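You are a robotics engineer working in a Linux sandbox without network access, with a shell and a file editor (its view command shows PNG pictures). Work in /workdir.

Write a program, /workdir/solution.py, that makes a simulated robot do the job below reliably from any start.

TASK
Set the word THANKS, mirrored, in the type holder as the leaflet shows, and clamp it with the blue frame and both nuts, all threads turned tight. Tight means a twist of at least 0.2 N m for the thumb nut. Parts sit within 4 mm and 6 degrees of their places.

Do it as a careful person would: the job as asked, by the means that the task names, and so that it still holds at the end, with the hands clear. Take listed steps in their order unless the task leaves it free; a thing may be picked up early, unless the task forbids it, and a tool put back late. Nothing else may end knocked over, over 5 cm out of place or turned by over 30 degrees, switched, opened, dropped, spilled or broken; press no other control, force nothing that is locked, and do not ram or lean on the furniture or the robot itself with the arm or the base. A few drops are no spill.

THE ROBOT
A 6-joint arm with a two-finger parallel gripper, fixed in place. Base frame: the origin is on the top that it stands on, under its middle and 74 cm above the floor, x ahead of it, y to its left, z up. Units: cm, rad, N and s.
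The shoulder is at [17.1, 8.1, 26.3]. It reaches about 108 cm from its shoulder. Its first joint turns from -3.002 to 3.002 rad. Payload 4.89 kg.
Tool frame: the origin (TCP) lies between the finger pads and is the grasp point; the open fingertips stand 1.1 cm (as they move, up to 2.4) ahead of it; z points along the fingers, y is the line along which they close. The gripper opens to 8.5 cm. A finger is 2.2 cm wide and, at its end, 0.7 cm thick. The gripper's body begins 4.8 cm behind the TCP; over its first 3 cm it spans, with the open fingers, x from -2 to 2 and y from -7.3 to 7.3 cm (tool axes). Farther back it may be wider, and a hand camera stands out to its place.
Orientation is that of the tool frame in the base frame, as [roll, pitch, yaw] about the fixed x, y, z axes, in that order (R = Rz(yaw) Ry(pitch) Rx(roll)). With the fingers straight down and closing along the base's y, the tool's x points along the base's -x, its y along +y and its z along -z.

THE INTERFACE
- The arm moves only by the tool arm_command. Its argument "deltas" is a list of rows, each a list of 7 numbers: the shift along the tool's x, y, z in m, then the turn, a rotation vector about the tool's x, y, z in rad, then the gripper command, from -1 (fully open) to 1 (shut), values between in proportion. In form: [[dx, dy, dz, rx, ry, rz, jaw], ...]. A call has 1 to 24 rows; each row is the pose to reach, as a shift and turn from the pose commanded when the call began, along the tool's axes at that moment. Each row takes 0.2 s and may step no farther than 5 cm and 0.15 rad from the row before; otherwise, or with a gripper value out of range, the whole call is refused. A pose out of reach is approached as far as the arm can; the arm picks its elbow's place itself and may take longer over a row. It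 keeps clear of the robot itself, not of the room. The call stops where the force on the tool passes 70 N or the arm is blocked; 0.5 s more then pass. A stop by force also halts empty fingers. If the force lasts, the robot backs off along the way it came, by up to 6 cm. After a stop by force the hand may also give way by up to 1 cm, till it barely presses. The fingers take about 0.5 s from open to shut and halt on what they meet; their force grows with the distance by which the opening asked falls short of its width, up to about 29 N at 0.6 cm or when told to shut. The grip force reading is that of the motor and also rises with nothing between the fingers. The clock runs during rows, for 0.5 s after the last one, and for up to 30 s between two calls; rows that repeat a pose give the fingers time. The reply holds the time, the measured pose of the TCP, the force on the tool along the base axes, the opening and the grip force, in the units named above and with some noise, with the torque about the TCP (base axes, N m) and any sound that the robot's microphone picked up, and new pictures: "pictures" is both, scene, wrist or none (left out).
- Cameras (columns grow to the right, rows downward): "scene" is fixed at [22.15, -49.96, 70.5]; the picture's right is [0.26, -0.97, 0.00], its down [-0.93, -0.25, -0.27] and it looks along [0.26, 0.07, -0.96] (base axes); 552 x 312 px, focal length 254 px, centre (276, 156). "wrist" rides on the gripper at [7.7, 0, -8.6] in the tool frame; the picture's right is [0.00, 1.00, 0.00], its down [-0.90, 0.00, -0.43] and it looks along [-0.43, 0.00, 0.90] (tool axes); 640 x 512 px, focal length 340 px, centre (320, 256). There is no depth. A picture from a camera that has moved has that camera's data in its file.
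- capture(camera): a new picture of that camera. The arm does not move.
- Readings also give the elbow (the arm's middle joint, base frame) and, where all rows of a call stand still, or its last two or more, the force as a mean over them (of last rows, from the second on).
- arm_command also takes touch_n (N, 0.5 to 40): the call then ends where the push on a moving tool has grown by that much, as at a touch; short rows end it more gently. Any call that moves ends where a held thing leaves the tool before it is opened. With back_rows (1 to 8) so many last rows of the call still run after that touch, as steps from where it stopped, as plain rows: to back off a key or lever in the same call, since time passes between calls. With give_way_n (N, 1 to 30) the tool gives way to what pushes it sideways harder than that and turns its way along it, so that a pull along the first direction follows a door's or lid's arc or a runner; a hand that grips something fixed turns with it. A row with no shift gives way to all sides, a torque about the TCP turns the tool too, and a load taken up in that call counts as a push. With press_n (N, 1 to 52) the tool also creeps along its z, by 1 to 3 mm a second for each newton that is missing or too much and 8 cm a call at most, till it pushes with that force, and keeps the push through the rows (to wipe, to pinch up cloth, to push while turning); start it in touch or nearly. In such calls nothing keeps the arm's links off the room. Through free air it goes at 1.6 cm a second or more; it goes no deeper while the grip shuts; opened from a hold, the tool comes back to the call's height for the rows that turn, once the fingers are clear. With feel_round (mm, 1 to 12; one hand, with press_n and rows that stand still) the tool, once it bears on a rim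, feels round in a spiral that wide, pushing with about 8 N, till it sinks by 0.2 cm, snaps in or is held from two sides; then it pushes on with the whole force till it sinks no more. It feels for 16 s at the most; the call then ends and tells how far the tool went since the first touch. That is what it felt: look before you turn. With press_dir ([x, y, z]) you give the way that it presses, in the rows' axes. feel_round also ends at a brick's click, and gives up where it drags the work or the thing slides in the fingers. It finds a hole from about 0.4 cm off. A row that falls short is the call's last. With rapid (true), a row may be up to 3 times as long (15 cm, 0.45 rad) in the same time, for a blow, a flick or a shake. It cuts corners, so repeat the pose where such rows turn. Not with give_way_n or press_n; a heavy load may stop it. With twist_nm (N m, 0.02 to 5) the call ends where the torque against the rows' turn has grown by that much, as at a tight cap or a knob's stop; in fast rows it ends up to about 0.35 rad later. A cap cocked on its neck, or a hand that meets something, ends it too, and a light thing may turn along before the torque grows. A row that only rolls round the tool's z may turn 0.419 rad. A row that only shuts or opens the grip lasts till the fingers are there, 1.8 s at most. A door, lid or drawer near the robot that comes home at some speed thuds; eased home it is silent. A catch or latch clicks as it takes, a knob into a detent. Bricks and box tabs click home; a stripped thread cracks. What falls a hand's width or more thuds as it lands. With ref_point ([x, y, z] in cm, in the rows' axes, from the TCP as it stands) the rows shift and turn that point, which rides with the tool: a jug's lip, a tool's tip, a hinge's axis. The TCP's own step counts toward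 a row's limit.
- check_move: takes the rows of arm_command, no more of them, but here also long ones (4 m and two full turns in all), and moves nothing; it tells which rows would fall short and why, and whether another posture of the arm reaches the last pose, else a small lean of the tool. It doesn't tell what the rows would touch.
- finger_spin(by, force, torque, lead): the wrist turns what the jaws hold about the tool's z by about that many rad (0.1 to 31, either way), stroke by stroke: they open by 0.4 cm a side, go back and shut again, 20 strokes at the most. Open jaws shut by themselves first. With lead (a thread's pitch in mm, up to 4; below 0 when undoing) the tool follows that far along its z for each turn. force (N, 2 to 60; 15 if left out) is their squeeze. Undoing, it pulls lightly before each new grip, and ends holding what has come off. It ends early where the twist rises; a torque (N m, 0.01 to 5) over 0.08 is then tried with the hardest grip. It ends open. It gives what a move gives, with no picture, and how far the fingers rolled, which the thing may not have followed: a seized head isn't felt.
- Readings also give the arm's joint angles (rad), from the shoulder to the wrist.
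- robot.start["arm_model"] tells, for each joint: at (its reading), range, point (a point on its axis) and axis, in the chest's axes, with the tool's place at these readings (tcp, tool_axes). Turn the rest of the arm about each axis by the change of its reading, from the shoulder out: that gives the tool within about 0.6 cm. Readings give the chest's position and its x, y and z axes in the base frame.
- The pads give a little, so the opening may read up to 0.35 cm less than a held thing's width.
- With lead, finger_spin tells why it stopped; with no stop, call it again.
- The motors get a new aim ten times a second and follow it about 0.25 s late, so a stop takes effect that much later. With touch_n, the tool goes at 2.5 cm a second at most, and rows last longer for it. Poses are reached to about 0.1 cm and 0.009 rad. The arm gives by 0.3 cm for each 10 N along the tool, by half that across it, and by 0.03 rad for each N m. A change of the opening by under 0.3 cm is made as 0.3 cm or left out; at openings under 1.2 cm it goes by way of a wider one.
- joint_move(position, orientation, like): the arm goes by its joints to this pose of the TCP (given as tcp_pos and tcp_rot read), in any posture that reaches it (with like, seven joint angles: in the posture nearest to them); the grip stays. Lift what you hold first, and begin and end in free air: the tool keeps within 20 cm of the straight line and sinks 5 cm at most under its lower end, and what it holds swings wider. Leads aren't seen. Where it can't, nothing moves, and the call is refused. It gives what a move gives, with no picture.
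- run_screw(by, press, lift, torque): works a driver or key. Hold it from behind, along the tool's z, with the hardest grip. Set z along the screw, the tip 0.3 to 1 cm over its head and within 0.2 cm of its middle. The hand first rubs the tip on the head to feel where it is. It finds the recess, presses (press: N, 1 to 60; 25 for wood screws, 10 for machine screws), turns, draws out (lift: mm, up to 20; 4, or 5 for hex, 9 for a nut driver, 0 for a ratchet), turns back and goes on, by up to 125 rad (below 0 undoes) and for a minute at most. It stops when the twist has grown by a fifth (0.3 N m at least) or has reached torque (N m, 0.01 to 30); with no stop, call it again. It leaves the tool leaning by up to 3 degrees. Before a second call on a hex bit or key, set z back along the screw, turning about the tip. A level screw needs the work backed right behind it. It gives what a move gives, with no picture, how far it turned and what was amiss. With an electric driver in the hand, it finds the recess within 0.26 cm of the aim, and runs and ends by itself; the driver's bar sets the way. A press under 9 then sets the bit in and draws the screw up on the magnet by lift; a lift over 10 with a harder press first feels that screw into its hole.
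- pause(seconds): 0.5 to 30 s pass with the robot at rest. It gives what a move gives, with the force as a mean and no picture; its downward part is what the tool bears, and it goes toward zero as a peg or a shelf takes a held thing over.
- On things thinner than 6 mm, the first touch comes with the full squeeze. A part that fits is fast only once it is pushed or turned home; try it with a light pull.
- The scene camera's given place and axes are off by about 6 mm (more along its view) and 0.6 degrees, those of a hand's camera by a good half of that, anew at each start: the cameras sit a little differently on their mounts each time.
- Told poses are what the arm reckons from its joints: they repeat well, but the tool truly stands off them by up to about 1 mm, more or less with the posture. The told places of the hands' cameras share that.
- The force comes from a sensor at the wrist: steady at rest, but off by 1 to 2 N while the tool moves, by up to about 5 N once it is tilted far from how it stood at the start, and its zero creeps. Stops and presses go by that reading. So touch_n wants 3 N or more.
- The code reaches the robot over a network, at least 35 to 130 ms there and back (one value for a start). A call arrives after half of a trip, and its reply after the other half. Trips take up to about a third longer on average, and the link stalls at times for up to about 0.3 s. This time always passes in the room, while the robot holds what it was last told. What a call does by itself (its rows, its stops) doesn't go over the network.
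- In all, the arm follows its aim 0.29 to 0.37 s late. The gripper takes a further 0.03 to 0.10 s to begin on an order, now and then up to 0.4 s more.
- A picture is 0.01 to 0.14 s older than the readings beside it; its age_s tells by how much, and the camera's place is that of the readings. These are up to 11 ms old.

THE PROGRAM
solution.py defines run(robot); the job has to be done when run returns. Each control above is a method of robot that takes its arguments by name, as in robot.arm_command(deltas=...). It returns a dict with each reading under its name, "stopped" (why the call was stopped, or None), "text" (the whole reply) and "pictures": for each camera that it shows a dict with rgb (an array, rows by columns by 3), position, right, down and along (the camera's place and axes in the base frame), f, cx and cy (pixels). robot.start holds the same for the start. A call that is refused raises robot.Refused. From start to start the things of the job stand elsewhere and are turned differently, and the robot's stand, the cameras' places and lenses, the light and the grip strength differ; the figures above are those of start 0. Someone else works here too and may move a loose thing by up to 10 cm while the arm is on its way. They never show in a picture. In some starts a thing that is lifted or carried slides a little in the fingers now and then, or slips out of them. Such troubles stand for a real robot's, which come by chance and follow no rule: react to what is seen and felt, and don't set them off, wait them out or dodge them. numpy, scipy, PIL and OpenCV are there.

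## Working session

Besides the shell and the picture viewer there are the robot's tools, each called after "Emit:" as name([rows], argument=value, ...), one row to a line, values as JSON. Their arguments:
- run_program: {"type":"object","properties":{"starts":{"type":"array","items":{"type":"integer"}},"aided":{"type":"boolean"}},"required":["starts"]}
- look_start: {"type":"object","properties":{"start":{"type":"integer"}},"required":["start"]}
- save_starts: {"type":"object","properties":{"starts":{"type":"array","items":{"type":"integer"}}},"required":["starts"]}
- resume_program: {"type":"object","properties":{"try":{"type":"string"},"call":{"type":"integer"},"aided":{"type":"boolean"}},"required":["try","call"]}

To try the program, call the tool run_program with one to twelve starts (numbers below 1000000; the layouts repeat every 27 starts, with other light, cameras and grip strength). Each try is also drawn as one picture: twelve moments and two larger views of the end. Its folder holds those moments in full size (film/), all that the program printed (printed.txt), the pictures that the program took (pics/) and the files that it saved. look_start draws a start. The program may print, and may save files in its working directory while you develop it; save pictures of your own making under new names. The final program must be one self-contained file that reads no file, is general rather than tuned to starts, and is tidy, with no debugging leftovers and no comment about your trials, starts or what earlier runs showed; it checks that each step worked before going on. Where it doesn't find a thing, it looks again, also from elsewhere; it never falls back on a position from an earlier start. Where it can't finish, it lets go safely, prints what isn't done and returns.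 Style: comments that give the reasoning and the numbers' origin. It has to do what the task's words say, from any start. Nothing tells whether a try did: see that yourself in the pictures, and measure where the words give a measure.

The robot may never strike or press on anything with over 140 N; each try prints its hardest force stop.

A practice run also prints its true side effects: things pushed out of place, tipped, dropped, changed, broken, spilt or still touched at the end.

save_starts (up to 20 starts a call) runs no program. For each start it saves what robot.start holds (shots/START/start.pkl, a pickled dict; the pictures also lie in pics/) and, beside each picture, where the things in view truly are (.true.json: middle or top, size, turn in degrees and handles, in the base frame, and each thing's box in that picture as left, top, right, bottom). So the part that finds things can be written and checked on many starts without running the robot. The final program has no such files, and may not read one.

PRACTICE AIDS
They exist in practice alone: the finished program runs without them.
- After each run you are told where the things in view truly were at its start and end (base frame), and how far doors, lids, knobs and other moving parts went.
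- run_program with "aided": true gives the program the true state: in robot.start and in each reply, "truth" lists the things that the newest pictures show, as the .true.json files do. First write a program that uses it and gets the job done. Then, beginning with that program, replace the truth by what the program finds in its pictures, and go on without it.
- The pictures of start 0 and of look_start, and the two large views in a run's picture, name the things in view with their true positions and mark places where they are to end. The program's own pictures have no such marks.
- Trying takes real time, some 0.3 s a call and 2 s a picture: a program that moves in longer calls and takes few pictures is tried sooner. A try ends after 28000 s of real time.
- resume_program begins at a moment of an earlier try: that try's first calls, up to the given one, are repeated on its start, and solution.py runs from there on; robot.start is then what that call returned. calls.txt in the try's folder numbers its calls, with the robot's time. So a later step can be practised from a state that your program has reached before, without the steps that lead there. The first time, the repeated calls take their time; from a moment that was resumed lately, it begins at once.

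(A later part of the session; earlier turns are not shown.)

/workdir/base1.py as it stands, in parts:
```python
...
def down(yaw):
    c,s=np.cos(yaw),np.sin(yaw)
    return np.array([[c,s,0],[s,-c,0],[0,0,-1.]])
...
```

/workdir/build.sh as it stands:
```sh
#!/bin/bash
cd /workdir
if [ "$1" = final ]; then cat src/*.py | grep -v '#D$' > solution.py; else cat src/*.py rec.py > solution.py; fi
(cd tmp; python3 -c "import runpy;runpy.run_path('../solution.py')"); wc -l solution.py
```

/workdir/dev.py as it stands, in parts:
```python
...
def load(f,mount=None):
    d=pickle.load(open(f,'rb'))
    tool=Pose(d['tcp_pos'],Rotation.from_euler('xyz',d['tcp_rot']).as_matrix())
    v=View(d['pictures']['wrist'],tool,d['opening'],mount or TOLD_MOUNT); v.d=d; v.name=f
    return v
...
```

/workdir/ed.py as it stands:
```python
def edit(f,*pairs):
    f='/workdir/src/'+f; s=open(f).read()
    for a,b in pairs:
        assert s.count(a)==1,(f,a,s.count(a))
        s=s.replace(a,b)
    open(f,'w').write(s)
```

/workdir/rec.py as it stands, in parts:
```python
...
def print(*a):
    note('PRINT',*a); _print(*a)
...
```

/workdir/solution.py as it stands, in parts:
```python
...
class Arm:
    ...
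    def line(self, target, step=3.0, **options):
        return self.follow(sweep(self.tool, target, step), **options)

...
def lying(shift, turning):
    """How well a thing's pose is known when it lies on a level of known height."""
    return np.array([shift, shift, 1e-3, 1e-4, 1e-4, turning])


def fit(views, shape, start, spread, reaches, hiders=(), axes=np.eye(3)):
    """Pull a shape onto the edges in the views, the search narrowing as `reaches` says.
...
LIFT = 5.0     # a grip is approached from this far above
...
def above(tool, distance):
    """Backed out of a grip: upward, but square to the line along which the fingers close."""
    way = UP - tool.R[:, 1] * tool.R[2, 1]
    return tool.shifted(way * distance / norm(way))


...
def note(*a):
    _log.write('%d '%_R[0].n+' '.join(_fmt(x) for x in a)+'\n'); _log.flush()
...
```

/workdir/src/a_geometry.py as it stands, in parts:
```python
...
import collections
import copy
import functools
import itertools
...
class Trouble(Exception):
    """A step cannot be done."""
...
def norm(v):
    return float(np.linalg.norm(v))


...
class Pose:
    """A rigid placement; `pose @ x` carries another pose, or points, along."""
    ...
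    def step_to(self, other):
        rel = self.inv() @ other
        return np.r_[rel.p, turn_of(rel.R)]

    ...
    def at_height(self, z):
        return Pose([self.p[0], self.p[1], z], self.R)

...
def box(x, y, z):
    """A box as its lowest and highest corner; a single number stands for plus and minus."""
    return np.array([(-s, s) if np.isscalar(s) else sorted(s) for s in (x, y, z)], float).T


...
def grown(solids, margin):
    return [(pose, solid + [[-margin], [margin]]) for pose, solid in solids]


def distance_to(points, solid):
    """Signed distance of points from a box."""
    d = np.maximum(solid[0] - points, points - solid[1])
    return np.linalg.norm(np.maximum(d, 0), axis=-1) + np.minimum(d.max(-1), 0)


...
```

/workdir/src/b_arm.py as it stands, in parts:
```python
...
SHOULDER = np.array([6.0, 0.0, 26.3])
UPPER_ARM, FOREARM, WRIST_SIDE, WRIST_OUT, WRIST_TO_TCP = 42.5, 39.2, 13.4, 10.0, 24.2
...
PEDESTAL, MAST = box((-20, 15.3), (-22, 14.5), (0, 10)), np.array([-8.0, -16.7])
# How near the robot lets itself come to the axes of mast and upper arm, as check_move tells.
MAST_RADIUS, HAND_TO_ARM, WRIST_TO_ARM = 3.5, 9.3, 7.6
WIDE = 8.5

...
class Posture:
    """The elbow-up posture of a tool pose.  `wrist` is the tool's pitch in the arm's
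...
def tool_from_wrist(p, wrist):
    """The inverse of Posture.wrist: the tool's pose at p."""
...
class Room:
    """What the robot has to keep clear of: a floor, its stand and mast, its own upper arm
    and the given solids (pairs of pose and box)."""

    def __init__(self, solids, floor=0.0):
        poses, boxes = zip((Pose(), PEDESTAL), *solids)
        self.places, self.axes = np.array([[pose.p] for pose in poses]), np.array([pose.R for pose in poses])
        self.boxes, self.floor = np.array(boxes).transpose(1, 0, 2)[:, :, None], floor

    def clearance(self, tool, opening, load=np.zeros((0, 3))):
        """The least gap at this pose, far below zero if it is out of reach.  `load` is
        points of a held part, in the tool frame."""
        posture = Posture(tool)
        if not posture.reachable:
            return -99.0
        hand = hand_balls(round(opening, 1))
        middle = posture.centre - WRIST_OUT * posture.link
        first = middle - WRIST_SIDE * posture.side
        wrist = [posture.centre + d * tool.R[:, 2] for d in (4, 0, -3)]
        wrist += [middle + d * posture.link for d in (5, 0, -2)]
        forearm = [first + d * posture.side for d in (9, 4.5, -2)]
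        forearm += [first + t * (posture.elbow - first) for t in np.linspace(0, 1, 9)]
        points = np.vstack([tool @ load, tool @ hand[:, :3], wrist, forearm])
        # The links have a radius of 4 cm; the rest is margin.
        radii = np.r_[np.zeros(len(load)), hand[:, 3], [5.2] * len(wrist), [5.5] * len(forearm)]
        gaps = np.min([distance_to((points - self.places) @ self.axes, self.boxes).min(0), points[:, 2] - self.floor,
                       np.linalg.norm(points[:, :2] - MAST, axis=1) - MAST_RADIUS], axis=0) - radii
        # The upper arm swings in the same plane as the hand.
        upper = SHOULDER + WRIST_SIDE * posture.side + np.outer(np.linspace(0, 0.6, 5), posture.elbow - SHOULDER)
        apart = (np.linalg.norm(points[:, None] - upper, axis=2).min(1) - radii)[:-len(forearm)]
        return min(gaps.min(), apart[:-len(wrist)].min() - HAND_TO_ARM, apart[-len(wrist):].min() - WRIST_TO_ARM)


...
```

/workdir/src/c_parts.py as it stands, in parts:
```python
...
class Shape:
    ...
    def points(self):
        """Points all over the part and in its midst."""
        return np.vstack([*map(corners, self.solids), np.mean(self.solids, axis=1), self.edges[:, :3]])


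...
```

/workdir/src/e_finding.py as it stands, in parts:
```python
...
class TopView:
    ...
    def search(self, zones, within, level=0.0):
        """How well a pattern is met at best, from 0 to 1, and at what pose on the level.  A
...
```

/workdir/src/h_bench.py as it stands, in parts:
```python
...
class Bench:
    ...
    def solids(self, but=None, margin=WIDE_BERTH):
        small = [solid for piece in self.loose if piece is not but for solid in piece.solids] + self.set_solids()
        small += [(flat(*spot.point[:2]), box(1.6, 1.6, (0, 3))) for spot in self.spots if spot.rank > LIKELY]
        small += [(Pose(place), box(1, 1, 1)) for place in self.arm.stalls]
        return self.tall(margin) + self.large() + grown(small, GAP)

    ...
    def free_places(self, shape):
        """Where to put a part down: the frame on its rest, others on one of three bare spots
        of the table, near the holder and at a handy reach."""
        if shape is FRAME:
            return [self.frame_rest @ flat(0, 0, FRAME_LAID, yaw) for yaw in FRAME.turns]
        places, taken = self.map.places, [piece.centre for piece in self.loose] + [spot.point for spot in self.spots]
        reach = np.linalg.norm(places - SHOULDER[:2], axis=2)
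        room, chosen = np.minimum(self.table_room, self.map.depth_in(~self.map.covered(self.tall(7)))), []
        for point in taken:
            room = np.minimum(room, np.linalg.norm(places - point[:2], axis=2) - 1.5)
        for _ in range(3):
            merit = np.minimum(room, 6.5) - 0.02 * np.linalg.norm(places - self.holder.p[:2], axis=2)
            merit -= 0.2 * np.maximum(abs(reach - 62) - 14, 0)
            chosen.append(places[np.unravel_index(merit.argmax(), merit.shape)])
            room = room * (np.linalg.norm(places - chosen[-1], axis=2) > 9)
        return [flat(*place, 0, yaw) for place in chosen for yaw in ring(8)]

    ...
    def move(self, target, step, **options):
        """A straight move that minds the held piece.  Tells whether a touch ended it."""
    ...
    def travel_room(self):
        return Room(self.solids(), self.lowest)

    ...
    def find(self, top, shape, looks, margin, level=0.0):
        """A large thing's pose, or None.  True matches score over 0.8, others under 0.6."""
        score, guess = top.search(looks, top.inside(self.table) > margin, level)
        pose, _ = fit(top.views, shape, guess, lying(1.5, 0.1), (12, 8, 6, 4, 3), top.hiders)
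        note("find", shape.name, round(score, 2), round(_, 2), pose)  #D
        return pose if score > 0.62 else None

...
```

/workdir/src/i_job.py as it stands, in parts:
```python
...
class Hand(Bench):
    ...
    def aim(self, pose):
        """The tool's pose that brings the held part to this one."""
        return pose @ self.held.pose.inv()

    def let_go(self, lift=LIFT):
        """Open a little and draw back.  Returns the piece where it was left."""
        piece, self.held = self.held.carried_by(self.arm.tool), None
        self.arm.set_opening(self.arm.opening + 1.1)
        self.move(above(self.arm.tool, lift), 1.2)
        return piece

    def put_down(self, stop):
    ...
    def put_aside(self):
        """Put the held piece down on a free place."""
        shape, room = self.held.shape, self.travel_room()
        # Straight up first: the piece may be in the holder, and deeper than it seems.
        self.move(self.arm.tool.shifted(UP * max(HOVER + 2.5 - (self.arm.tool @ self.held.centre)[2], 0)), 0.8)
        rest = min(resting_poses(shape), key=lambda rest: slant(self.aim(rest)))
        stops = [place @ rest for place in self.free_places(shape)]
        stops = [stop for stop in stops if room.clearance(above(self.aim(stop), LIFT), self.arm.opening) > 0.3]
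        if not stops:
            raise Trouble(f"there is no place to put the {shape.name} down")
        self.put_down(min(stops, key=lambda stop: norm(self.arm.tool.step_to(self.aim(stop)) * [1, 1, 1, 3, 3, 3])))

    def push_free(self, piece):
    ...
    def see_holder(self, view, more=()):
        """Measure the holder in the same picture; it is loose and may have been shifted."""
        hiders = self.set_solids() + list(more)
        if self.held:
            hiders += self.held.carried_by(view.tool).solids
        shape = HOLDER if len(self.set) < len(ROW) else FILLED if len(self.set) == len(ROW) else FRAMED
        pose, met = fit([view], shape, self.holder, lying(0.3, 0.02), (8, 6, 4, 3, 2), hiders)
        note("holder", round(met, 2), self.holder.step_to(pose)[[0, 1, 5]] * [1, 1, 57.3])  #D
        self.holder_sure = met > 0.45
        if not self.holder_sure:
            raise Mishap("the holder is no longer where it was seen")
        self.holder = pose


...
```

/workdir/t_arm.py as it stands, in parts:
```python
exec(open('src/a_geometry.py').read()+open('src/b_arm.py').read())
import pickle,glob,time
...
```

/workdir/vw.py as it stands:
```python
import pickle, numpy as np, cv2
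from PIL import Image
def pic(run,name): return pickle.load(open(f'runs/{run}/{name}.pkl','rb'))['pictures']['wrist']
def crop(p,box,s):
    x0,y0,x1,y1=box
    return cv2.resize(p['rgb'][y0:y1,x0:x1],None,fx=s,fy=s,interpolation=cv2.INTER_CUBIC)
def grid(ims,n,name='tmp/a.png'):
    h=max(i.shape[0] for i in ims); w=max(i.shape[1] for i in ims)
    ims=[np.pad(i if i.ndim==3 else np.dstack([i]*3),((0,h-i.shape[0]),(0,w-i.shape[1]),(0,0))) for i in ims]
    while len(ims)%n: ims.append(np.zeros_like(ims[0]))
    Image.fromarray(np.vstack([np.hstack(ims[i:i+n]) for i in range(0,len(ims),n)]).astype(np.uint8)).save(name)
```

```bash
cd /workdir; python3 - <<'EOF'
import pickle
o=pickle.load(open('runs/029_start20/body.pk','rb'))
for r in o[:8]: print(round(r[0],2),r[1],r[2].round(2),r[3],r[4][:420].replace('\n',' | '))
EOF
```

```text
0.01 4 [-1.13  0.65 -2.13] 3 would fall short: row 15, 16, 17, 18, 19, 20, 21, 22 (row 15: joint 4 at its end (1 is at the shoulder); short by 2.2 cm and 0.0 rad; no clear posture reaches the last pose from here; it does with the tool turned by [0.052, 0.175, -0.175] rad about the base axes)
-1.28 8 [-0.5  -0.73  0.88] 3 would fall short: row 12, 13, 14, 15, 16, 17, 18, 19, 20, 21, 22 (row 12: the arm would meet the robot's body; short by 1.7 cm and 0.017 rad; no clear posture reaches the last pose from here; it does with the tool turned by [0.157, 0.314, -0.384] rad about the base axes)
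-1.24 30 [-0.49  0.6  -0.05] 2 every row is in reach
-0.75 30 [-0.63 -0.51  2.16] 4 would fall short: row 8, 9, 10, 11, 12, 13, 14, 15, 16, 17, 18, 19, 20, 21, 22, 23 (row 8: joint 6 at its end (1 is at the shoulder); short by 0.5 cm and 0.96 rad; no clear posture reaches the last pose from here; it does with the tool turned by [-0.244, -0.07, 0.07] rad about the base axes)
-1.17 8 [0.47 0.72 1.22] 3 would fall short: row 21, 22 (row 21: the arm would meet the robot's body; short by 0.8 cm and 0.0 rad; no clear posture reaches the last pose from here; it does with the tool turned by [0.087, 0.227, -0.105] rad about the base axes)
-0.25 4 [ 0.43 -0.28  0.83] 3 would fall short: row 22 (row 22: the arm would meet the robot's body; short by 0.5 cm and 0.035 rad; no clear posture reaches the last pose from here; it does with the tool turned by [0.122, 0.192, 0.122] rad about the base axes)
-1.85 30 [-0.56 -0.3   0.71] 4 would fall short: row 3, 4, 5, 6, 7, 8, 9, 10, 11, 12, 13, 14, 15, 16, 17, 18, 19, 20, 21, 22, 23 (row 3: the arm would meet the robot's body; short by 5.0 cm and 0.401 rad; no clear posture reaches the last pose from here; it does with the tool turned by [0.227, -0.105, -0.07] rad about the base axes)
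-0.84 22 [-0.27 -0.87 -2.59] 2 would fall short: row 15, 16, 17, 18, 19, 20, 21 (row 15: the arm would meet the robot's body; short by 2.2 cm and 0.07 rad; no clear posture reaches the last pose from here; it does with the tool turned by [-0.052, 0.332, -0.401] rad about the base axes)
```

```bash
cd /workdir; cat > tmp/g1.py <<'EOF'
import sys; sys.path.insert(0,'/workdir')
from dev import *
import re
st=pickle.load(open('shots/0/start.pkl','rb'))
if len(sys.argv)>1:
    for j in st['arm_model']['joints'] if 'joints' in st['arm_model'] else [st['arm_model']]: print(j)
o=pickle.load(open('runs/029_start20/body.pk','rb')); rs=np.linspace(72,24,20); room=Room([],-50)
B=[]; OK=[]
for az,z,wrist,nf,t in o:
    P=lambda r:tool_from_wrist(np.array([6+r*np.cos(az),r*np.sin(az),z]),wrist)
    m=re.search(r'\(row (\d+): ([^;]*); short by ([\d.]+) cm and ([\d.]+) rad',t)
    if not m:
        if 'every' in t: OK+=[P(r) for r in rs]
        continue
    i=int(m[1])-nf
    if i<2: continue
    OK+=[P(r) for r in rs[:i]]
    B.append((m[2][:22],P(rs[i]+float(m[3])),float(m[3]),float(m[4]),wrist,az,z,rs[i]))
def parts(tool):
    po=Posture(tool); middle=po.centre-WRIST_OUT*po.link; first=middle-WRIST_SIDE*po.side
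    return po,middle,first
if __name__=='__main__':
  print(len(B),collections.Counter(b[0] for b in B))
  for why,tool,sh,rad,wrist,az,z,r in B:
    c=room.clearance(tool,WIDE)
    if c>-0.3 and rad<0.3:
        po,middle,first=parts(tool); rz=lambda p:'(%.1f,%.1f)'%(norm((p-SHOULDER)[:2]),p[2])
        print(why,'clr %.1f'%c,'az %.2f z %d r %.0f'%(az,z,r),wrist.round(2),sh,rad,'centre',rz(po.centre),'middle',rz(middle),'first',rz(first),'bend %.2f'%po.bend)
EOF
python3 tmp/g1.py v | cut -c1-900
```

```text
{'at': [-0.94038, 0.0747, 0.0, 1.92824, 2.00329, 1.57062, -0.94021], 'range': [[-2.96706, 2.96706], [-1.65806, 1.95477], [0.0, 0.0], [0.03491, 2.86234], [-1.15192, 4.76475], [-2.96706, 2.96706], [-3.05433, 3.05433]], 'point': [[6.0, 0.0, 0.0], [17.15, 8.14, 0.0], [17.15, 8.14, 0.0], [8.44, -2.15, 42.38], [29.42, -30.9, 25.97], [39.68, -23.42, 25.97], [45.58, -31.5, 15.97]], 'axis': [[0.0, 0.0, 1.0], [0.8078, 0.5895, 0.0], [0.0, 0.0, 0.0], [0.8078, 0.5895, 0.0], [-0.8078, -0.5895, 0.0], [-0.5895, 0.8078, -0.0002], [0.0003, -0.0001, -1.0]], 'slides': [False, False, False, False, False, False, False], 'tcp': [45.58, -31.5, 1.76], 'tool_axes': [[-1.0, 0.0001, -0.0003], [0.0001, 1.0, -0.0001], [0.0003, -0.0001, -1.0]]}
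221 Counter({'the arm would meet the': 211, 'joint 6 at its end (1 ': 8, 'joint 4 at its end (1 ': 2})
joint 4 at its end (1  clr 6.4 az 0.01 z 4 r 42 [-1.13  0.65 -2.13] 2.2 0.0 centre (29.7,12.1) middle (25.9,3.1) first (22.2,3.1) bend 2.34
the arm would meet the clr -0.1 az -1.17 z 8 r 27 [0.47 0.72 1.22] 0.8 0.0 centre (37.9,24.2) middle (29.7,28.7) first (26.5,28.7) bend 2.48
the arm would meet the clr 0.2 az -0.21 z 30 r 44 [-1.09 -0.82 -0.65] 1.4 0.035 centre (23.1,37.7) middle (19.5,28.8) first (14.1,28.8) bend 2.80
the arm would meet the clr 0.1 az -0.26 z 8 r 29 [-0.42  0.62  2.  ] 2.2 0.0 centre (26.8,26.0) middle (19.5,22.0) first (14.1,22.0) bend 2.79
the arm would meet the clr 0.2 az 0.28 z 22 r 24 [ 0.45 -0.36 -1.64] 1.0 0.07 centre (25.5,42.4) middle (18.5,46.7) first (12.7,46.7) bend 2.55
the arm would meet the clr -0.1 az -0.96 z 4 r 24 [0.15 0.56 0.74] 0.5 0.0 centre (30.6,24.2) middle (22.2,25.7) first (17.7,25.7) bend 2.71
the arm would meet the clr -0.1 az 0.20 z 30 r 37 [-1.    0.29 -2.32] 1.8 0.0 centre (22.7,42.4) middle (18.6,34.0) first (12.9,34.0) bend 2.78
the arm would meet the clr 0.1 az -0.71 z 4 r 37 [-0.35 -0.33 -0.83] 1.3 0.017 centre (27.2,25.5) middle (19.6,22.2) first (14.3,22.2) bend 2.78
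the arm would meet the clr 0.5 az -0.05 z 4 r 29 [-0.37  0.86  1.07] 2.7 0.017 centre (28.9,18.7) middle (21.1,15.1) first (16.3,15.1) bend 2.66
the arm would meet the clr 2.1 az -0.19 z 2 r 24 [0.03 0.84 2.42] 1.7 0.017 centre (29.0,18.2) middle (20.7,18.4) first (15.7,18.4) bend 2.72
the arm would meet the clr -0.2 az -0.32 z 8 r 37 [-0.25 -0.5  -0.02] 2.5 0.052 centre (28.3,28.6) middle (20.3,26.2) first (15.2,26.2) bend 2.77
the arm would meet the clr 1.7 az -0.49 z 2 r 32 [-0.39  0.35  1.5 ] 1.3 0.0 centre (27.4,23.0) middle (19.8,19.2) first (14.6,19.2) bend 2.75
the arm would meet the clr -0.2 az -1.24 z 14 r 29 [-0.4   0.7  -1.32] 2.6 0.0 centre (27.8,31.1) middle (20.2,27.2) first (15.1,27.2) bend 2.78
the arm would meet the clr 1.6 az -0.88 z 8 r 52 [-0.81 -0.26 -1.33] 0.7 0.0 centre (34.5,24.2) middle (28.2,16.9) first (24.9,16.9) bend 2.48
the arm would meet the clr 0.2 az -1.61 z 2 r 27 [ 0.28  0.81 -1.8 ] 1.8 0.017 centre (35.3,18.1) middle (26.7,20.8) first (23.1,20.8) bend 2.56
the arm would meet the clr -0.0 az -1.18 z 22 r 37 [-0.9   0.43 -1.13] 1.2 0.0 centre (24.5,35.7) middle (19.6,27.9) first (14.3,27.9) bend 2.80
the arm would meet the clr -0.2 az -1.19 z 8 r 27 [ 0.    0.47 -1.87] 2.5 0.0 centre (31.9,29.6) middle (23.2,29.6) first (19.0,29.6) bend 2.67
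the arm would meet the clr 1.5 az -0.67 z 8 r 52 [-0.55 -0.84 -1.77] 1.0 0.017 centre (36.6,21.8) middle (28.8,16.6) first (25.5,16.6) bend 2.47
the arm would meet the clr -0.3 az -1.22 z 14 r 27 [-0.22  0.89  0.61] 2.3 0.017 centre (28.4,28.8) middle (20.3,26.7) first (15.3,26.7) bend 2.77
the arm would meet the clr -0.1 az -0.01 z 30 r 32 [-1.06  0.75  1.3 ] 2.7 0.0 centre (23.0,38.7) middle (19.2,30.0) first (13.8,30.0) bend 2.80
the arm would meet the clr -0.0 az 0.08 z 30 r 39 [-1.02  0.08  1.98] 1.2 0.0 centre (22.6,42.7) middle (18.6,34.2) first (12.9,34.2) bend 2.78
the arm would meet the clr 0.4 az -0.72 z 14 r 57 [-1.13 -0.83  0.87] 0.5 0.0 centre (35.9,21.0) middle (32.0,12.0) first (29.0,12.0) bend 2.33
the arm would meet the clr 0.7 az -1.09 z 2 r 49 [-0.24 -0.88  0.18] 2.3 0.035 centre (39.1,17.0) middle (30.2,14.6) first (27.0,14.6) bend 2.41
the arm would meet the clr 0.1 az -1.36 z 2 r 52 [-0.52 -0.64  1.02] 2.6 0.035 centre (39.3,18.8) middle (31.3,13.8) first (28.3,13.8) bend 2.37
the arm would meet the clr -0.2 az -0.69 z 4 r 57 [-0.92 -0.45 -1.69] 0.8 0.0 centre (37.6,17.3) middle (32.0,9.3) first (29.1,9.3) bend 2.30
the arm would meet the clr 0.0 az -0.04 z 22 r 24 [ 0.26 -0.34 -2.05] 1.6 0.105 centre (24.0,44.1) middle (16.8,46.6) first (10.2,46.6) bend 2.58
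the arm would meet the clr -0.1 az -1.19 z 4 r 27 [0.05 0.   0.56] 2.6 0.052 centre (30.3,28.2) middle (21.8,28.7) first (17.2,28.7) bend 2.72
the arm would meet the clr 0.6 az -1.59 z 14 r 29 [-0.57  0.88 -2.51] 2.3 0.017 centre (26.2,27.0) middle (19.5,21.6) first (14.1,21.6) bend 2.78
the arm would meet the clr -0.1 az -0.10 z 8 r 39 [-0.18 -0.77 -1.08] 2.0 0.052 centre (28.1,25.1) middle (20.0,23.3) first (14.9,23.3) bend 2.78
the arm would meet the clr -0.2 az -1.20 z 4 r 29 [-0.04  0.46 -1.91] 1.7 0.0 centre (32.6,25.7) middle (23.8,25.2) first (19.7,25.2) bend 2.66
the arm would meet the clr -0.1 az -0.15 z 8 r 42 [-0.83  0.09  1.47] 0.5 0.0 centre (26.6,24.3) middle (21.0,17.0) first (16.2,17.0) bend 2.69
the arm would meet the clr 0.4 az -0.62 z 8 r 37 [-0.69  0.25 -2.19] 1.8 0.017 centre (26.4,26.1) middle (20.1,19.7) first (15.0,19.7) bend 2.75
the arm would meet the clr -0.1 az -0.78 z 4 r 37 [-0.05 -0.62 -0.27] 1.3 0.035 centre (28.4,23.6) middle (20.1,23.1) first (15.0,23.1) bend 2.77
the arm would meet the clr -0.2 az -1.33 z 8 r 34 [-0.32  0.06 -0.3 ] 0.4 0.0 centre (28.1,30.9) middle (20.3,27.7) first (15.2,27.7) bend 2.77
the arm would meet the clr -0.0 az -0.24 z 4 r 27 [-0.2   0.54  0.58] 2.0 0.0 centre (27.8,24.3) middle (19.8,22.2) first (14.5,22.2) bend 2.78
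the arm would meet the clr -0.2 az -0.38 z 30 r 37 [-0.95  0.23  0.06] 1.3 0.0 centre (22.4,43.7) middle (18.0,35.5) first (12.1,35.5) bend 2.78
the arm would meet the clr 0.2 az -0.84 z 30 r 32 [-0.46 -0.7  -2.47] 2.7 0.157 centre (16.7,46.5) middle (13.4,42.0) first (1.0,42.0) bend 2.76
the arm would meet the clr -0.1 az 0.19 z 14 r 42 [-0.36 -0.72  0.7 ] 1.1 0.017 centre (28.1,31.0) middle (20.4,27.5) first (15.3,27.5) bend 2.77
the arm would meet the clr 2.0 az -0.84 z 4 r 27 [-0.19  0.81  1.4 ] 1.9 0.017 centre (28.3,20.5) middle (20.2,18.6) first (15.1,18.6) bend 2.73
the arm would meet the clr 0.6 az -0.87 z 8 r 54 [-0.76 -0.73 -0.32] 1.3 0.017 centre (37.2,21.0) middle (30.5,14.1) first (27.4,14.1) bend 2.39
the arm would meet the clr -0.2 az -0.23 z 14 r 37 [-1.    0.66 -2.71] 1.5 0.0 centre (25.8,24.3) middle (21.4,15.9) first (16.7,15.9) bend 2.66
the arm would meet the clr 0.3 az -1.14 z 2 r 29 [-0.28  0.6   0.55] 2.1 0.0 centre (29.0,21.3) middle (20.9,18.5) first (16.1,18.5) bend 2.71
the arm would meet the clr 0.1 az -1.22 z 14 r 39 [-0.73  0.01 -0.59] 1.2 0.017 centre (25.7,32.0) middle (19.8,25.4) first (14.5,25.4) bend 2.79
the arm would meet the clr 1.6 az -0.28 z 8 r 42 [-0.61 -0.49 -0.62] 1.6 0.017 centre (26.9,25.5) middle (20.2,19.8) first (15.1,19.8) bend 2.74
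the arm would meet the clr 0.7 az -1.09 z 14 r 42 [-0.97  0.71 -2.17] 2.5 0.0 centre (31.9,24.4) middle (26.9,16.1) first (23.3,16.1) bend 2.51
the arm would meet the clr -0.2 az -0.95 z 2 r 24 [0.03 0.45 0.58] 0.8 0.0 centre (28.7,23.7) middle (20.4,24.1) first (15.4,24.1) bend 2.77
the arm would meet the clr -0.0 az -0.25 z 30 r 44 [-0.89 -0.88  2.21] 1.2 0.017 centre (24.2,39.8) middle (19.3,32.0) first (13.9,32.0) bend 2.78
the arm would meet the clr 1.0 az 0.10 z 4 r 42 [-0.79  0.08  0.13] 0.8 0.0 centre (27.3,21.0) middle (21.5,13.9) first (16.8,13.9) bend 2.63
the arm would meet the clr 0.3 az 0.06 z 14 r 42 [-0.71 -0.43 -1.97] 1.6 0.017 centre (25.8,30.7) middle (19.7,24.2) first (14.4,24.2) bend 2.79
the arm would meet the clr -0.3 az 0.12 z 14 r 39 [-0.36 -0.63  1.82] 2.7 0.07 centre (27.8,32.2) middle (20.2,28.6) first (15.1,28.6) bend 2.78
the arm would meet the clr 0.9 az -1.00 z 4 r 39 [-0.28 -0.61  1.07] 1.2 0.035 centre (27.7,23.0) middle (19.9,20.3) first (14.7,20.3) bend 2.76
the arm would meet the clr -0.1 az -0.09 z 8 r 47 [-0.87 -0.49  0.92] 0.7 0.017 centre (27.6,21.7) middle (22.2,14.1) first (17.7,14.1) bend 2.62
the arm would meet the clr -0.2 az -1.22 z 30 r 32 [-0.81  0.8   0.65] 0.7 0.0 centre (23.9,41.6) middle (18.6,34.3) first (12.9,34.3) bend 2.78
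the arm would meet the clr 0.2 az -1.23 z 2 r 44 [-0.53  0.77  0.34] 2.6 0.0 centre (40.2,16.9) middle (32.2,11.9) first (29.3,11.9) bend 2.32
the arm would meet the clr 0.0 az -0.00 z 4 r 37 [-0.28 -0.43  0.01] 1.6 0.035 centre (27.6,25.1) middle (19.7,22.4) first (14.5,22.4) bend 2.78
the arm would meet the clr 0.7 az -0.77 z 8 r 37 [-0.63  0.22 -1.47] 0.7 0.0 centre (26.2,27.0) middle (19.7,21.1) first (14.4,21.1) bend 2.77
the arm would meet the clr 0.3 az 0.05 z 8 r 39 [-0.54 -0.27  0.86] 1.1 0.017 centre (26.6,28.0) middle (19.7,22.8) first (14.4,22.8) bend 2.79
the arm would meet the clr 2.5 az -0.46 z 2 r 37 [-0.5   0.01  0.65] 1.7 0.017 centre (27.8,23.2) middle (20.5,18.4) first (15.6,18.4) bend 2.72
the arm would meet the clr 1.2 az -0.36 z 8 r 29 [-0.32  0.84 -1.25] 0.7 0.0 centre (27.8,23.3) middle (20.0,20.2) first (14.8,20.2) bend 2.75
the arm would meet the clr 0.7 az -1.43 z 4 r 49 [-0.75  0.19  0.1 ] 1.8 0.0 centre (36.6,21.4) middle (29.9,14.5) first (26.7,14.5) bend 2.41
the arm would meet the clr -0.2 az -1.23 z 14 r 39 [ 0.15 -0.43  0.24] 0.8 0.017 centre (38.2,35.8) middle (29.1,37.3) first (25.9,37.3) bend 2.44
the arm would meet the clr -0.1 az -1.29 z 4 r 29 [-0.2   0.27 -2.77] 1.5 0.017 centre (28.4,26.8) middle (20.3,24.8) first (15.2,24.8) bend 2.77
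the arm would meet the clr 2.7 az -0.96 z 4 r 42 [-0.54 -0.37  0.55] 0.6 0.017 centre (27.9,23.4) middle (20.8,18.3) first (15.9,18.3) bend 2.71
the arm would meet the clr -0.3 az -1.30 z 4 r 27 [0.03 0.6  0.62] 0.5 0.0 centre (30.7,24.0) middle (22.1,24.2) first (17.6,24.2) bend 2.71
the arm would meet the clr 3.8 az -0.14 z 4 r 32 [-0.42  0.65  0.11] 1.7 0.0 centre (28.7,21.6) middle (21.0,17.4) first (16.2,17.4) bend 2.69
the arm would meet the clr 0.1 az -0.61 z 2 r 54 [-0.65 -0.76  0.22] 2.4 0.035 centre (39.8,16.0) middle (32.4,10.0) first (29.5,10.0) bend 2.29
the arm would meet the clr 0.0 az -1.57 z 14 r 32 [-0.51  0.55  0.04] 2.4 0.0 centre (27.3,32.0) middle (20.2,27.1) first (15.1,27.1) bend 2.78
the arm would meet the clr 0.7 az -1.29 z 14 r 32 [-0.7   0.69 -2.38] 2.3 0.0 centre (25.6,28.3) middle (19.5,21.8) first (14.1,21.8) bend 2.79
the arm would meet the clr 0.6 az -1.19 z 8 r 54 [-0.97 -0.4  -2.11] 2.2 0.017 centre (35.9,20.6) middle (30.7,12.4) first (27.7,12.4) bend 2.37
the arm would meet the clr 0.2 az -0.33 z 4 r 42 [-0.76  0.01  0.45] 1.5 0.017 centre (27.9,21.5) middle (21.8,14.6) first (17.2,14.6) bend 2.63
the arm would meet the clr -0.0 az -0.43 z 2 r 32 [-0.21  0.01 -0.14] 1.0 0.017 centre (28.2,25.7) middle (20.1,23.6) first (15.0,23.6) bend 2.78
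the arm would meet the clr -0.1 az -0.97 z 30 r 32 [-0.84  0.83 -2.23] 1.0 0.0 centre (24.2,41.0) middle (19.0,33.5) first (13.4,33.5) bend 2.77
the arm would meet the clr 0.1 az -0.80 z 22 r 37 [-0.96  0.56  1.77] 0.4 0.0 centre (24.2,33.8) middle (19.7,25.6) first (14.5,25.6) bend 2.79
the arm would meet the clr 0.3 az -0.03 z 8 r 37 [-0.64  0.04 -1.16] 1.9 0.017 centre (25.8,27.4) middle (19.4,21.5) first (14.1,21.5) bend 2.78
the arm would meet the clr -0.1 az -0.58 z 14 r 37 [-0.79  0.37  1.23] 1.1 0.0 centre (25.2,29.9) middle (19.6,22.7) first (14.4,22.7) bend 2.79
the arm would meet the clr 1.5 az 0.15 z 2 r 32 [-0.39  0.26  2.48] 2.2 0.017 centre (27.6,23.7) middle (20.0,19.9) first (14.9,19.9) bend 2.75
the arm would meet the clr -0.3 az 0.10 z 4 r 27 [-0.12  0.39  1.71] 1.5 0.0 centre (28.5,26.2) middle (20.3,25.0) first (15.2,25.0) bend 2.77
the arm would meet the clr 0.1 az -1.46 z 22 r 34 [-0.8   0.64 -1.08] 1.4 0.0 centre (25.4,35.5) middle (19.8,28.3) first (14.6,28.3) bend 2.79
the arm would meet the clr 2.0 az -0.67 z 4 r 37 [-0.58  0.33  1.22] 0.5 0.0 centre (27.6,23.1) middle (20.7,17.6) first (15.8,17.6) bend 2.70
the arm would meet the clr 1.3 az -0.63 z 2 r 44 [-0.56 -0.18 -2.58] 1.3 0.017 centre (32.1,22.1) middle (24.7,16.8) first (20.7,16.8) bend 2.58
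the arm would meet the clr 0.5 az -1.09 z 22 r 34 [-0.91  0.75  0.02] 0.6 0.0 centre (24.5,32.8) middle (19.7,24.9) first (14.4,24.9) bend 2.79
the arm would meet the clr 0.6 az -0.52 z 2 r 34 [-0.53  0.52  0.05] 1.5 0.0 centre (28.3,20.1) middle (21.1,15.0) first (16.3,15.0) bend 2.66
the arm would meet the clr -0.0 az 0.08 z 14 r 42 [-0.67 -0.41  0.51] 1.1 0.017 centre (26.1,31.5) middle (19.7,25.3) first (14.5,25.3) bend 2.79
the arm would meet the clr 0.0 az -0.98 z 4 r 54 [-0.94 -0.58 -2.48] 2.7 0.035 centre (36.6,15.9) middle (31.2,7.9) first (28.2,7.9) bend 2.30
the arm would meet the clr 0.6 az -0.22 z 2 r 32 [-0.76  0.86 -0.51] 2.5 0.017 centre (26.5,13.4) middle (20.6,6.6) first (15.6,6.6) bend 2.52
the arm would meet the clr -0.0 az -0.76 z 2 r 34 [-0.17 -0.38 -2.14] 2.0 0.052 centre (28.0,24.2) middle (19.9,22.5) first (14.7,22.5) bend 2.78
the arm would meet the clr 0.1 az -1.05 z 8 r 37 [-0.54 -0.1  -1.59] 2.1 0.017 centre (26.6,28.7) middle (19.7,23.6) first (14.4,23.6) bend 2.79
the arm would meet the clr -0.1 az -0.50 z 22 r 34 [-0.7   0.64  2.06] 0.6 0.0 centre (25.9,36.8) middle (19.7,30.3) first (14.5,30.3) bend 2.78
the arm would meet the clr 2.0 az -1.52 z 14 r 32 [-0.7   0.88 -2.19] 2.1 0.017 centre (26.9,25.7) middle (20.6,19.2) first (15.7,19.2) bend 2.72
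the arm would meet the clr 0.0 az -0.40 z 22 r 37 [-0.87  0.42  1.94] 1.3 0.0 centre (24.8,36.2) middle (19.7,28.6) first (14.4,28.6) bend 2.79
the arm would meet the clr 0.1 az -0.02 z 8 r 37 [-0.66  0.08 -1.94] 2.1 0.017 centre (25.9,27.0) middle (19.6,20.9) first (14.3,20.9) bend 2.77
the arm would meet the clr -0.2 az -0.05 z 30 r 27 [ 0.22 -0.69 -0.29] 2.8 0.14 centre (16.3,48.2) middle (13.4,50.4) first (0.5,50.4) bend 2.55
the arm would meet the clr 0.7 az -1.70 z 14 r 44 [-1.07  0.84 -1.48] 2.5 0.0 centre (35.0,21.7) middle (30.6,12.9) first (27.6,12.9) bend 2.38
the arm would meet the clr -0.2 az -1.54 z 8 r 27 [ 0.    0.88 -1.82] 1.2 0.0 centre (30.4,23.4) middle (21.9,23.5) first (17.3,23.5) bend 2.72
the arm would meet the clr 0.4 az -1.59 z 2 r 49 [-0.69  0.05 -0.53] 2.7 0.017 centre (37.6,20.7) middle (30.5,14.3) first (27.4,14.3) bend 2.40
the arm would meet the clr -0.2 az -1.54 z 8 r 32 [-0.3   0.35 -2.37] 0.3 0.0 centre (28.2,29.8) middle (20.3,26.9) first (15.2,26.9) bend 2.77
the arm would meet the clr 0.0 az -0.71 z 22 r 39 [-0.96  0.14 -1.89] 1.7 0.017 centre (24.1,35.8) middle (19.5,27.7) first (14.2,27.7) bend 2.80
the arm would meet the clr 1.7 az 0.01 z 14 r 44 [-0.64 -0.89 -0.99] 1.0 0.017 centre (26.3,26.2) middle (19.8,20.2) first (14.6,20.2) bend 2.76
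the arm would meet the clr -0.1 az 0.03 z 22 r 37 [-0.86  0.25 -1.34] 2.7 0.017 centre (24.7,37.2) middle (19.6,29.6) first (14.3,29.6) bend 2.79
the arm would meet the clr 1.0 az 0.14 z 4 r 42 [-0.8   0.06 -0.51] 1.2 0.0 centre (27.4,20.9) middle (21.5,13.7) first (16.9,13.7) bend 2.63
the arm would meet the clr 1.1 az -0.40 z 2 r 32 [-0.36  0.34  1.87] 0.6 0.0 centre (27.3,23.4) middle (19.7,19.9) first (14.4,19.9) bend 2.76
the arm would meet the clr 2.2 az -0.01 z 4 r 27 [-0.12  0.88 -0.19] 1.1 0.0 centre (28.7,19.4) middle (20.4,18.2) first (15.4,18.2) bend 2.72
the arm would meet the clr 1.0 az -0.55 z 2 r 29 [-0.3   0.46 -2.36] 1.3 0.0 centre (27.4,22.8) middle (19.6,19.8) first (14.3,19.8) bend 2.76
```

```bash
cd /workdir; cat > tmp/f4.py <<'EOF'
import sys; sys.path.insert(0,'/workdir')
from ed import edit
edit('b_arm.py',("""# How near the robot lets itself come to the axes of mast and upper arm, as check_move tells.
MAST_RADIUS, HAND_TO_ARM, WRIST_TO_ARM = 3.5, 9.3, 7.6
""","""# How near the robot lets itself come to its stand and to the axes of its mast, its first
# joint and its upper arm, as check_move tells.
STAND_MARGIN, MAST_RADIUS, COLUMN_RADIUS, HAND_TO_ARM, WRIST_TO_ARM = 2.0, 3.5, 11.5, 9.5, 8.0
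"""),
("""        poses, boxes = zip((Pose(), PEDESTAL), *solids)
""","""        poses, boxes = zip(*grown([(Pose(), PEDESTAL)], STAND_MARGIN), *solids)
"""),
("""                       np.linalg.norm(points[:, :2] - MAST, axis=1) - MAST_RADIUS], axis=0) - radii
""","""                       np.linalg.norm(points[:, :2] - MAST, axis=1) - MAST_RADIUS,
                       distance_to(points - SHOULDER, box(0, 0, (-26, -7))) - COLUMN_RADIUS], axis=0) - radii
"""),
("""a floor, its stand and mast, its own upper arm""","""a floor, its stand, mast and column, its upper arm"""))
EOF
python3 tmp/f4.py; python3 tmp/g1.py | cut -c1-200 | awk '$7>-0.1'; cat > tmp/g2.py <<'EOF'
from g1 import *
c=np.array([room.clearance(t,WIDE) for t in OK]); print(len(c),[(c<x).sum() for x in (0,-1,-2,-3,-50)])
EOF
cd tmp; (cd ..; python3 -c "
import sys; sys.path.insert(0,'tmp'); sys.argv=['x']; exec(open('tmp/g2.py').read())")
```

```text
221 Counter({'the arm would meet the': 211, 'joint 6 at its end (1 ': 8, 'joint 4 at its end (1 ': 2})
joint 4 at its end (1  clr 4.4 az 0.01 z 4 r 42 [-1.13  0.65 -2.13] 2.2 0.0 centre (29.7,12.1) middle (25.9,3.1) first (22.2,3.1) bend 2.34
the arm would meet the clr -0.0 az 0.28 z 22 r 24 [ 0.45 -0.36 -1.64] 1.0 0.07 centre (25.5,42.4) middle (18.5,46.7) first (12.7,46.7) bend 2.55
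4078 [np.int64(224), np.int64(102), np.int64(36), np.int64(11), np.int64(3)]
```

```bash
cd /workdir; cat > tmp/f4.py <<'EOF'
import sys; sys.path.insert(0,'/workdir')
from ed import edit
edit('a_geometry.py',("import copy\n","import contextlib\nimport copy\n"))
edit('h_bench.py',("""        places, taken = self.map.places, [piece.centre for piece in self.loose] + [spot.point for spot in self.spots]
        reach = np.linalg.norm(places - SHOULDER[:2], axis=2)
""","""        taken = [piece.centre for piece in self.loose] + [spot.point for spot in self.spots] + self.arm.stalls
        places = self.map.places
        reach = np.linalg.norm(places - SHOULDER[:2], axis=2)
"""),
("""        pose, _ = fit(top.views, shape, guess, lying(1.5, 0.1), (12, 8, 6, 4, 3), top.hiders)
        note("find", shape.name, round(score, 2), round(_, 2), pose)  #D
""","""        pose, _ = fit(top.views, shape, guess, lying(1.5, 0.1), (12, 8, 6, 4, 3), top.hiders)
        note("find", shape.name, round(score, 2), round(_, 2), pose)  #D
"""))
edit('i_job.py',("""        shape, room = self.held.shape, self.travel_room()
        # Straight up first""","""        shape, over, down = self.held.shape, self.travel_room(), Room(self.solids(), -0.5)
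        # Straight up first"""),
("""        stops = [place @ rest for place in self.free_places(shape)]
        stops = [stop for stop in stops if room.clearance(above(self.aim(stop), LIFT), self.arm.opening) > 0.3]
        if not stops:
            raise Trouble(f"there is no place to put the {shape.name} down")
        self.put_down(min(stops, key=lambda stop: norm(self.arm.tool.step_to(self.aim(stop)) * [1, 1, 1, 3, 3, 3])))
""","""
        def cost(stop):   # the nearest of the places that leave the hand room
            tool, opening = self.aim(stop), self.arm.opening
            lack = max(0.3 - over.clearance(above(tool, LIFT), opening), -down.clearance(tool, opening), 0)
            return 200 * lack + norm(self.arm.tool.step_to(tool) * [1, 1, 1, 3, 3, 3])

        self.put_down(min((place @ rest for place in self.free_places(shape)), key=cost))
"""),
("""        try:
            if self.held:
                self.put_aside()
        except Trouble:
            if self.held:
                self.arm.line(self.arm.tool.at_height(0), 0.3, touch_n=4)
                self.let_go()
        if self.holder:
""","""        def lower_on_the_spot():
            self.move(self.arm.tool.at_height(0), 0.3, touch_n=4)

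        for way in (self.put_aside, self.put_aside, lower_on_the_spot, self.let_go):
            with contextlib.suppress(Trouble):
                if self.held:
                    way()
        if self.holder:
"""))
EOF
python3 tmp/f4.py; ./build.sh; awk 'length>120' solution.py | grep -v '#D' | wc -l
```

```text
2059 solution.py
8
```

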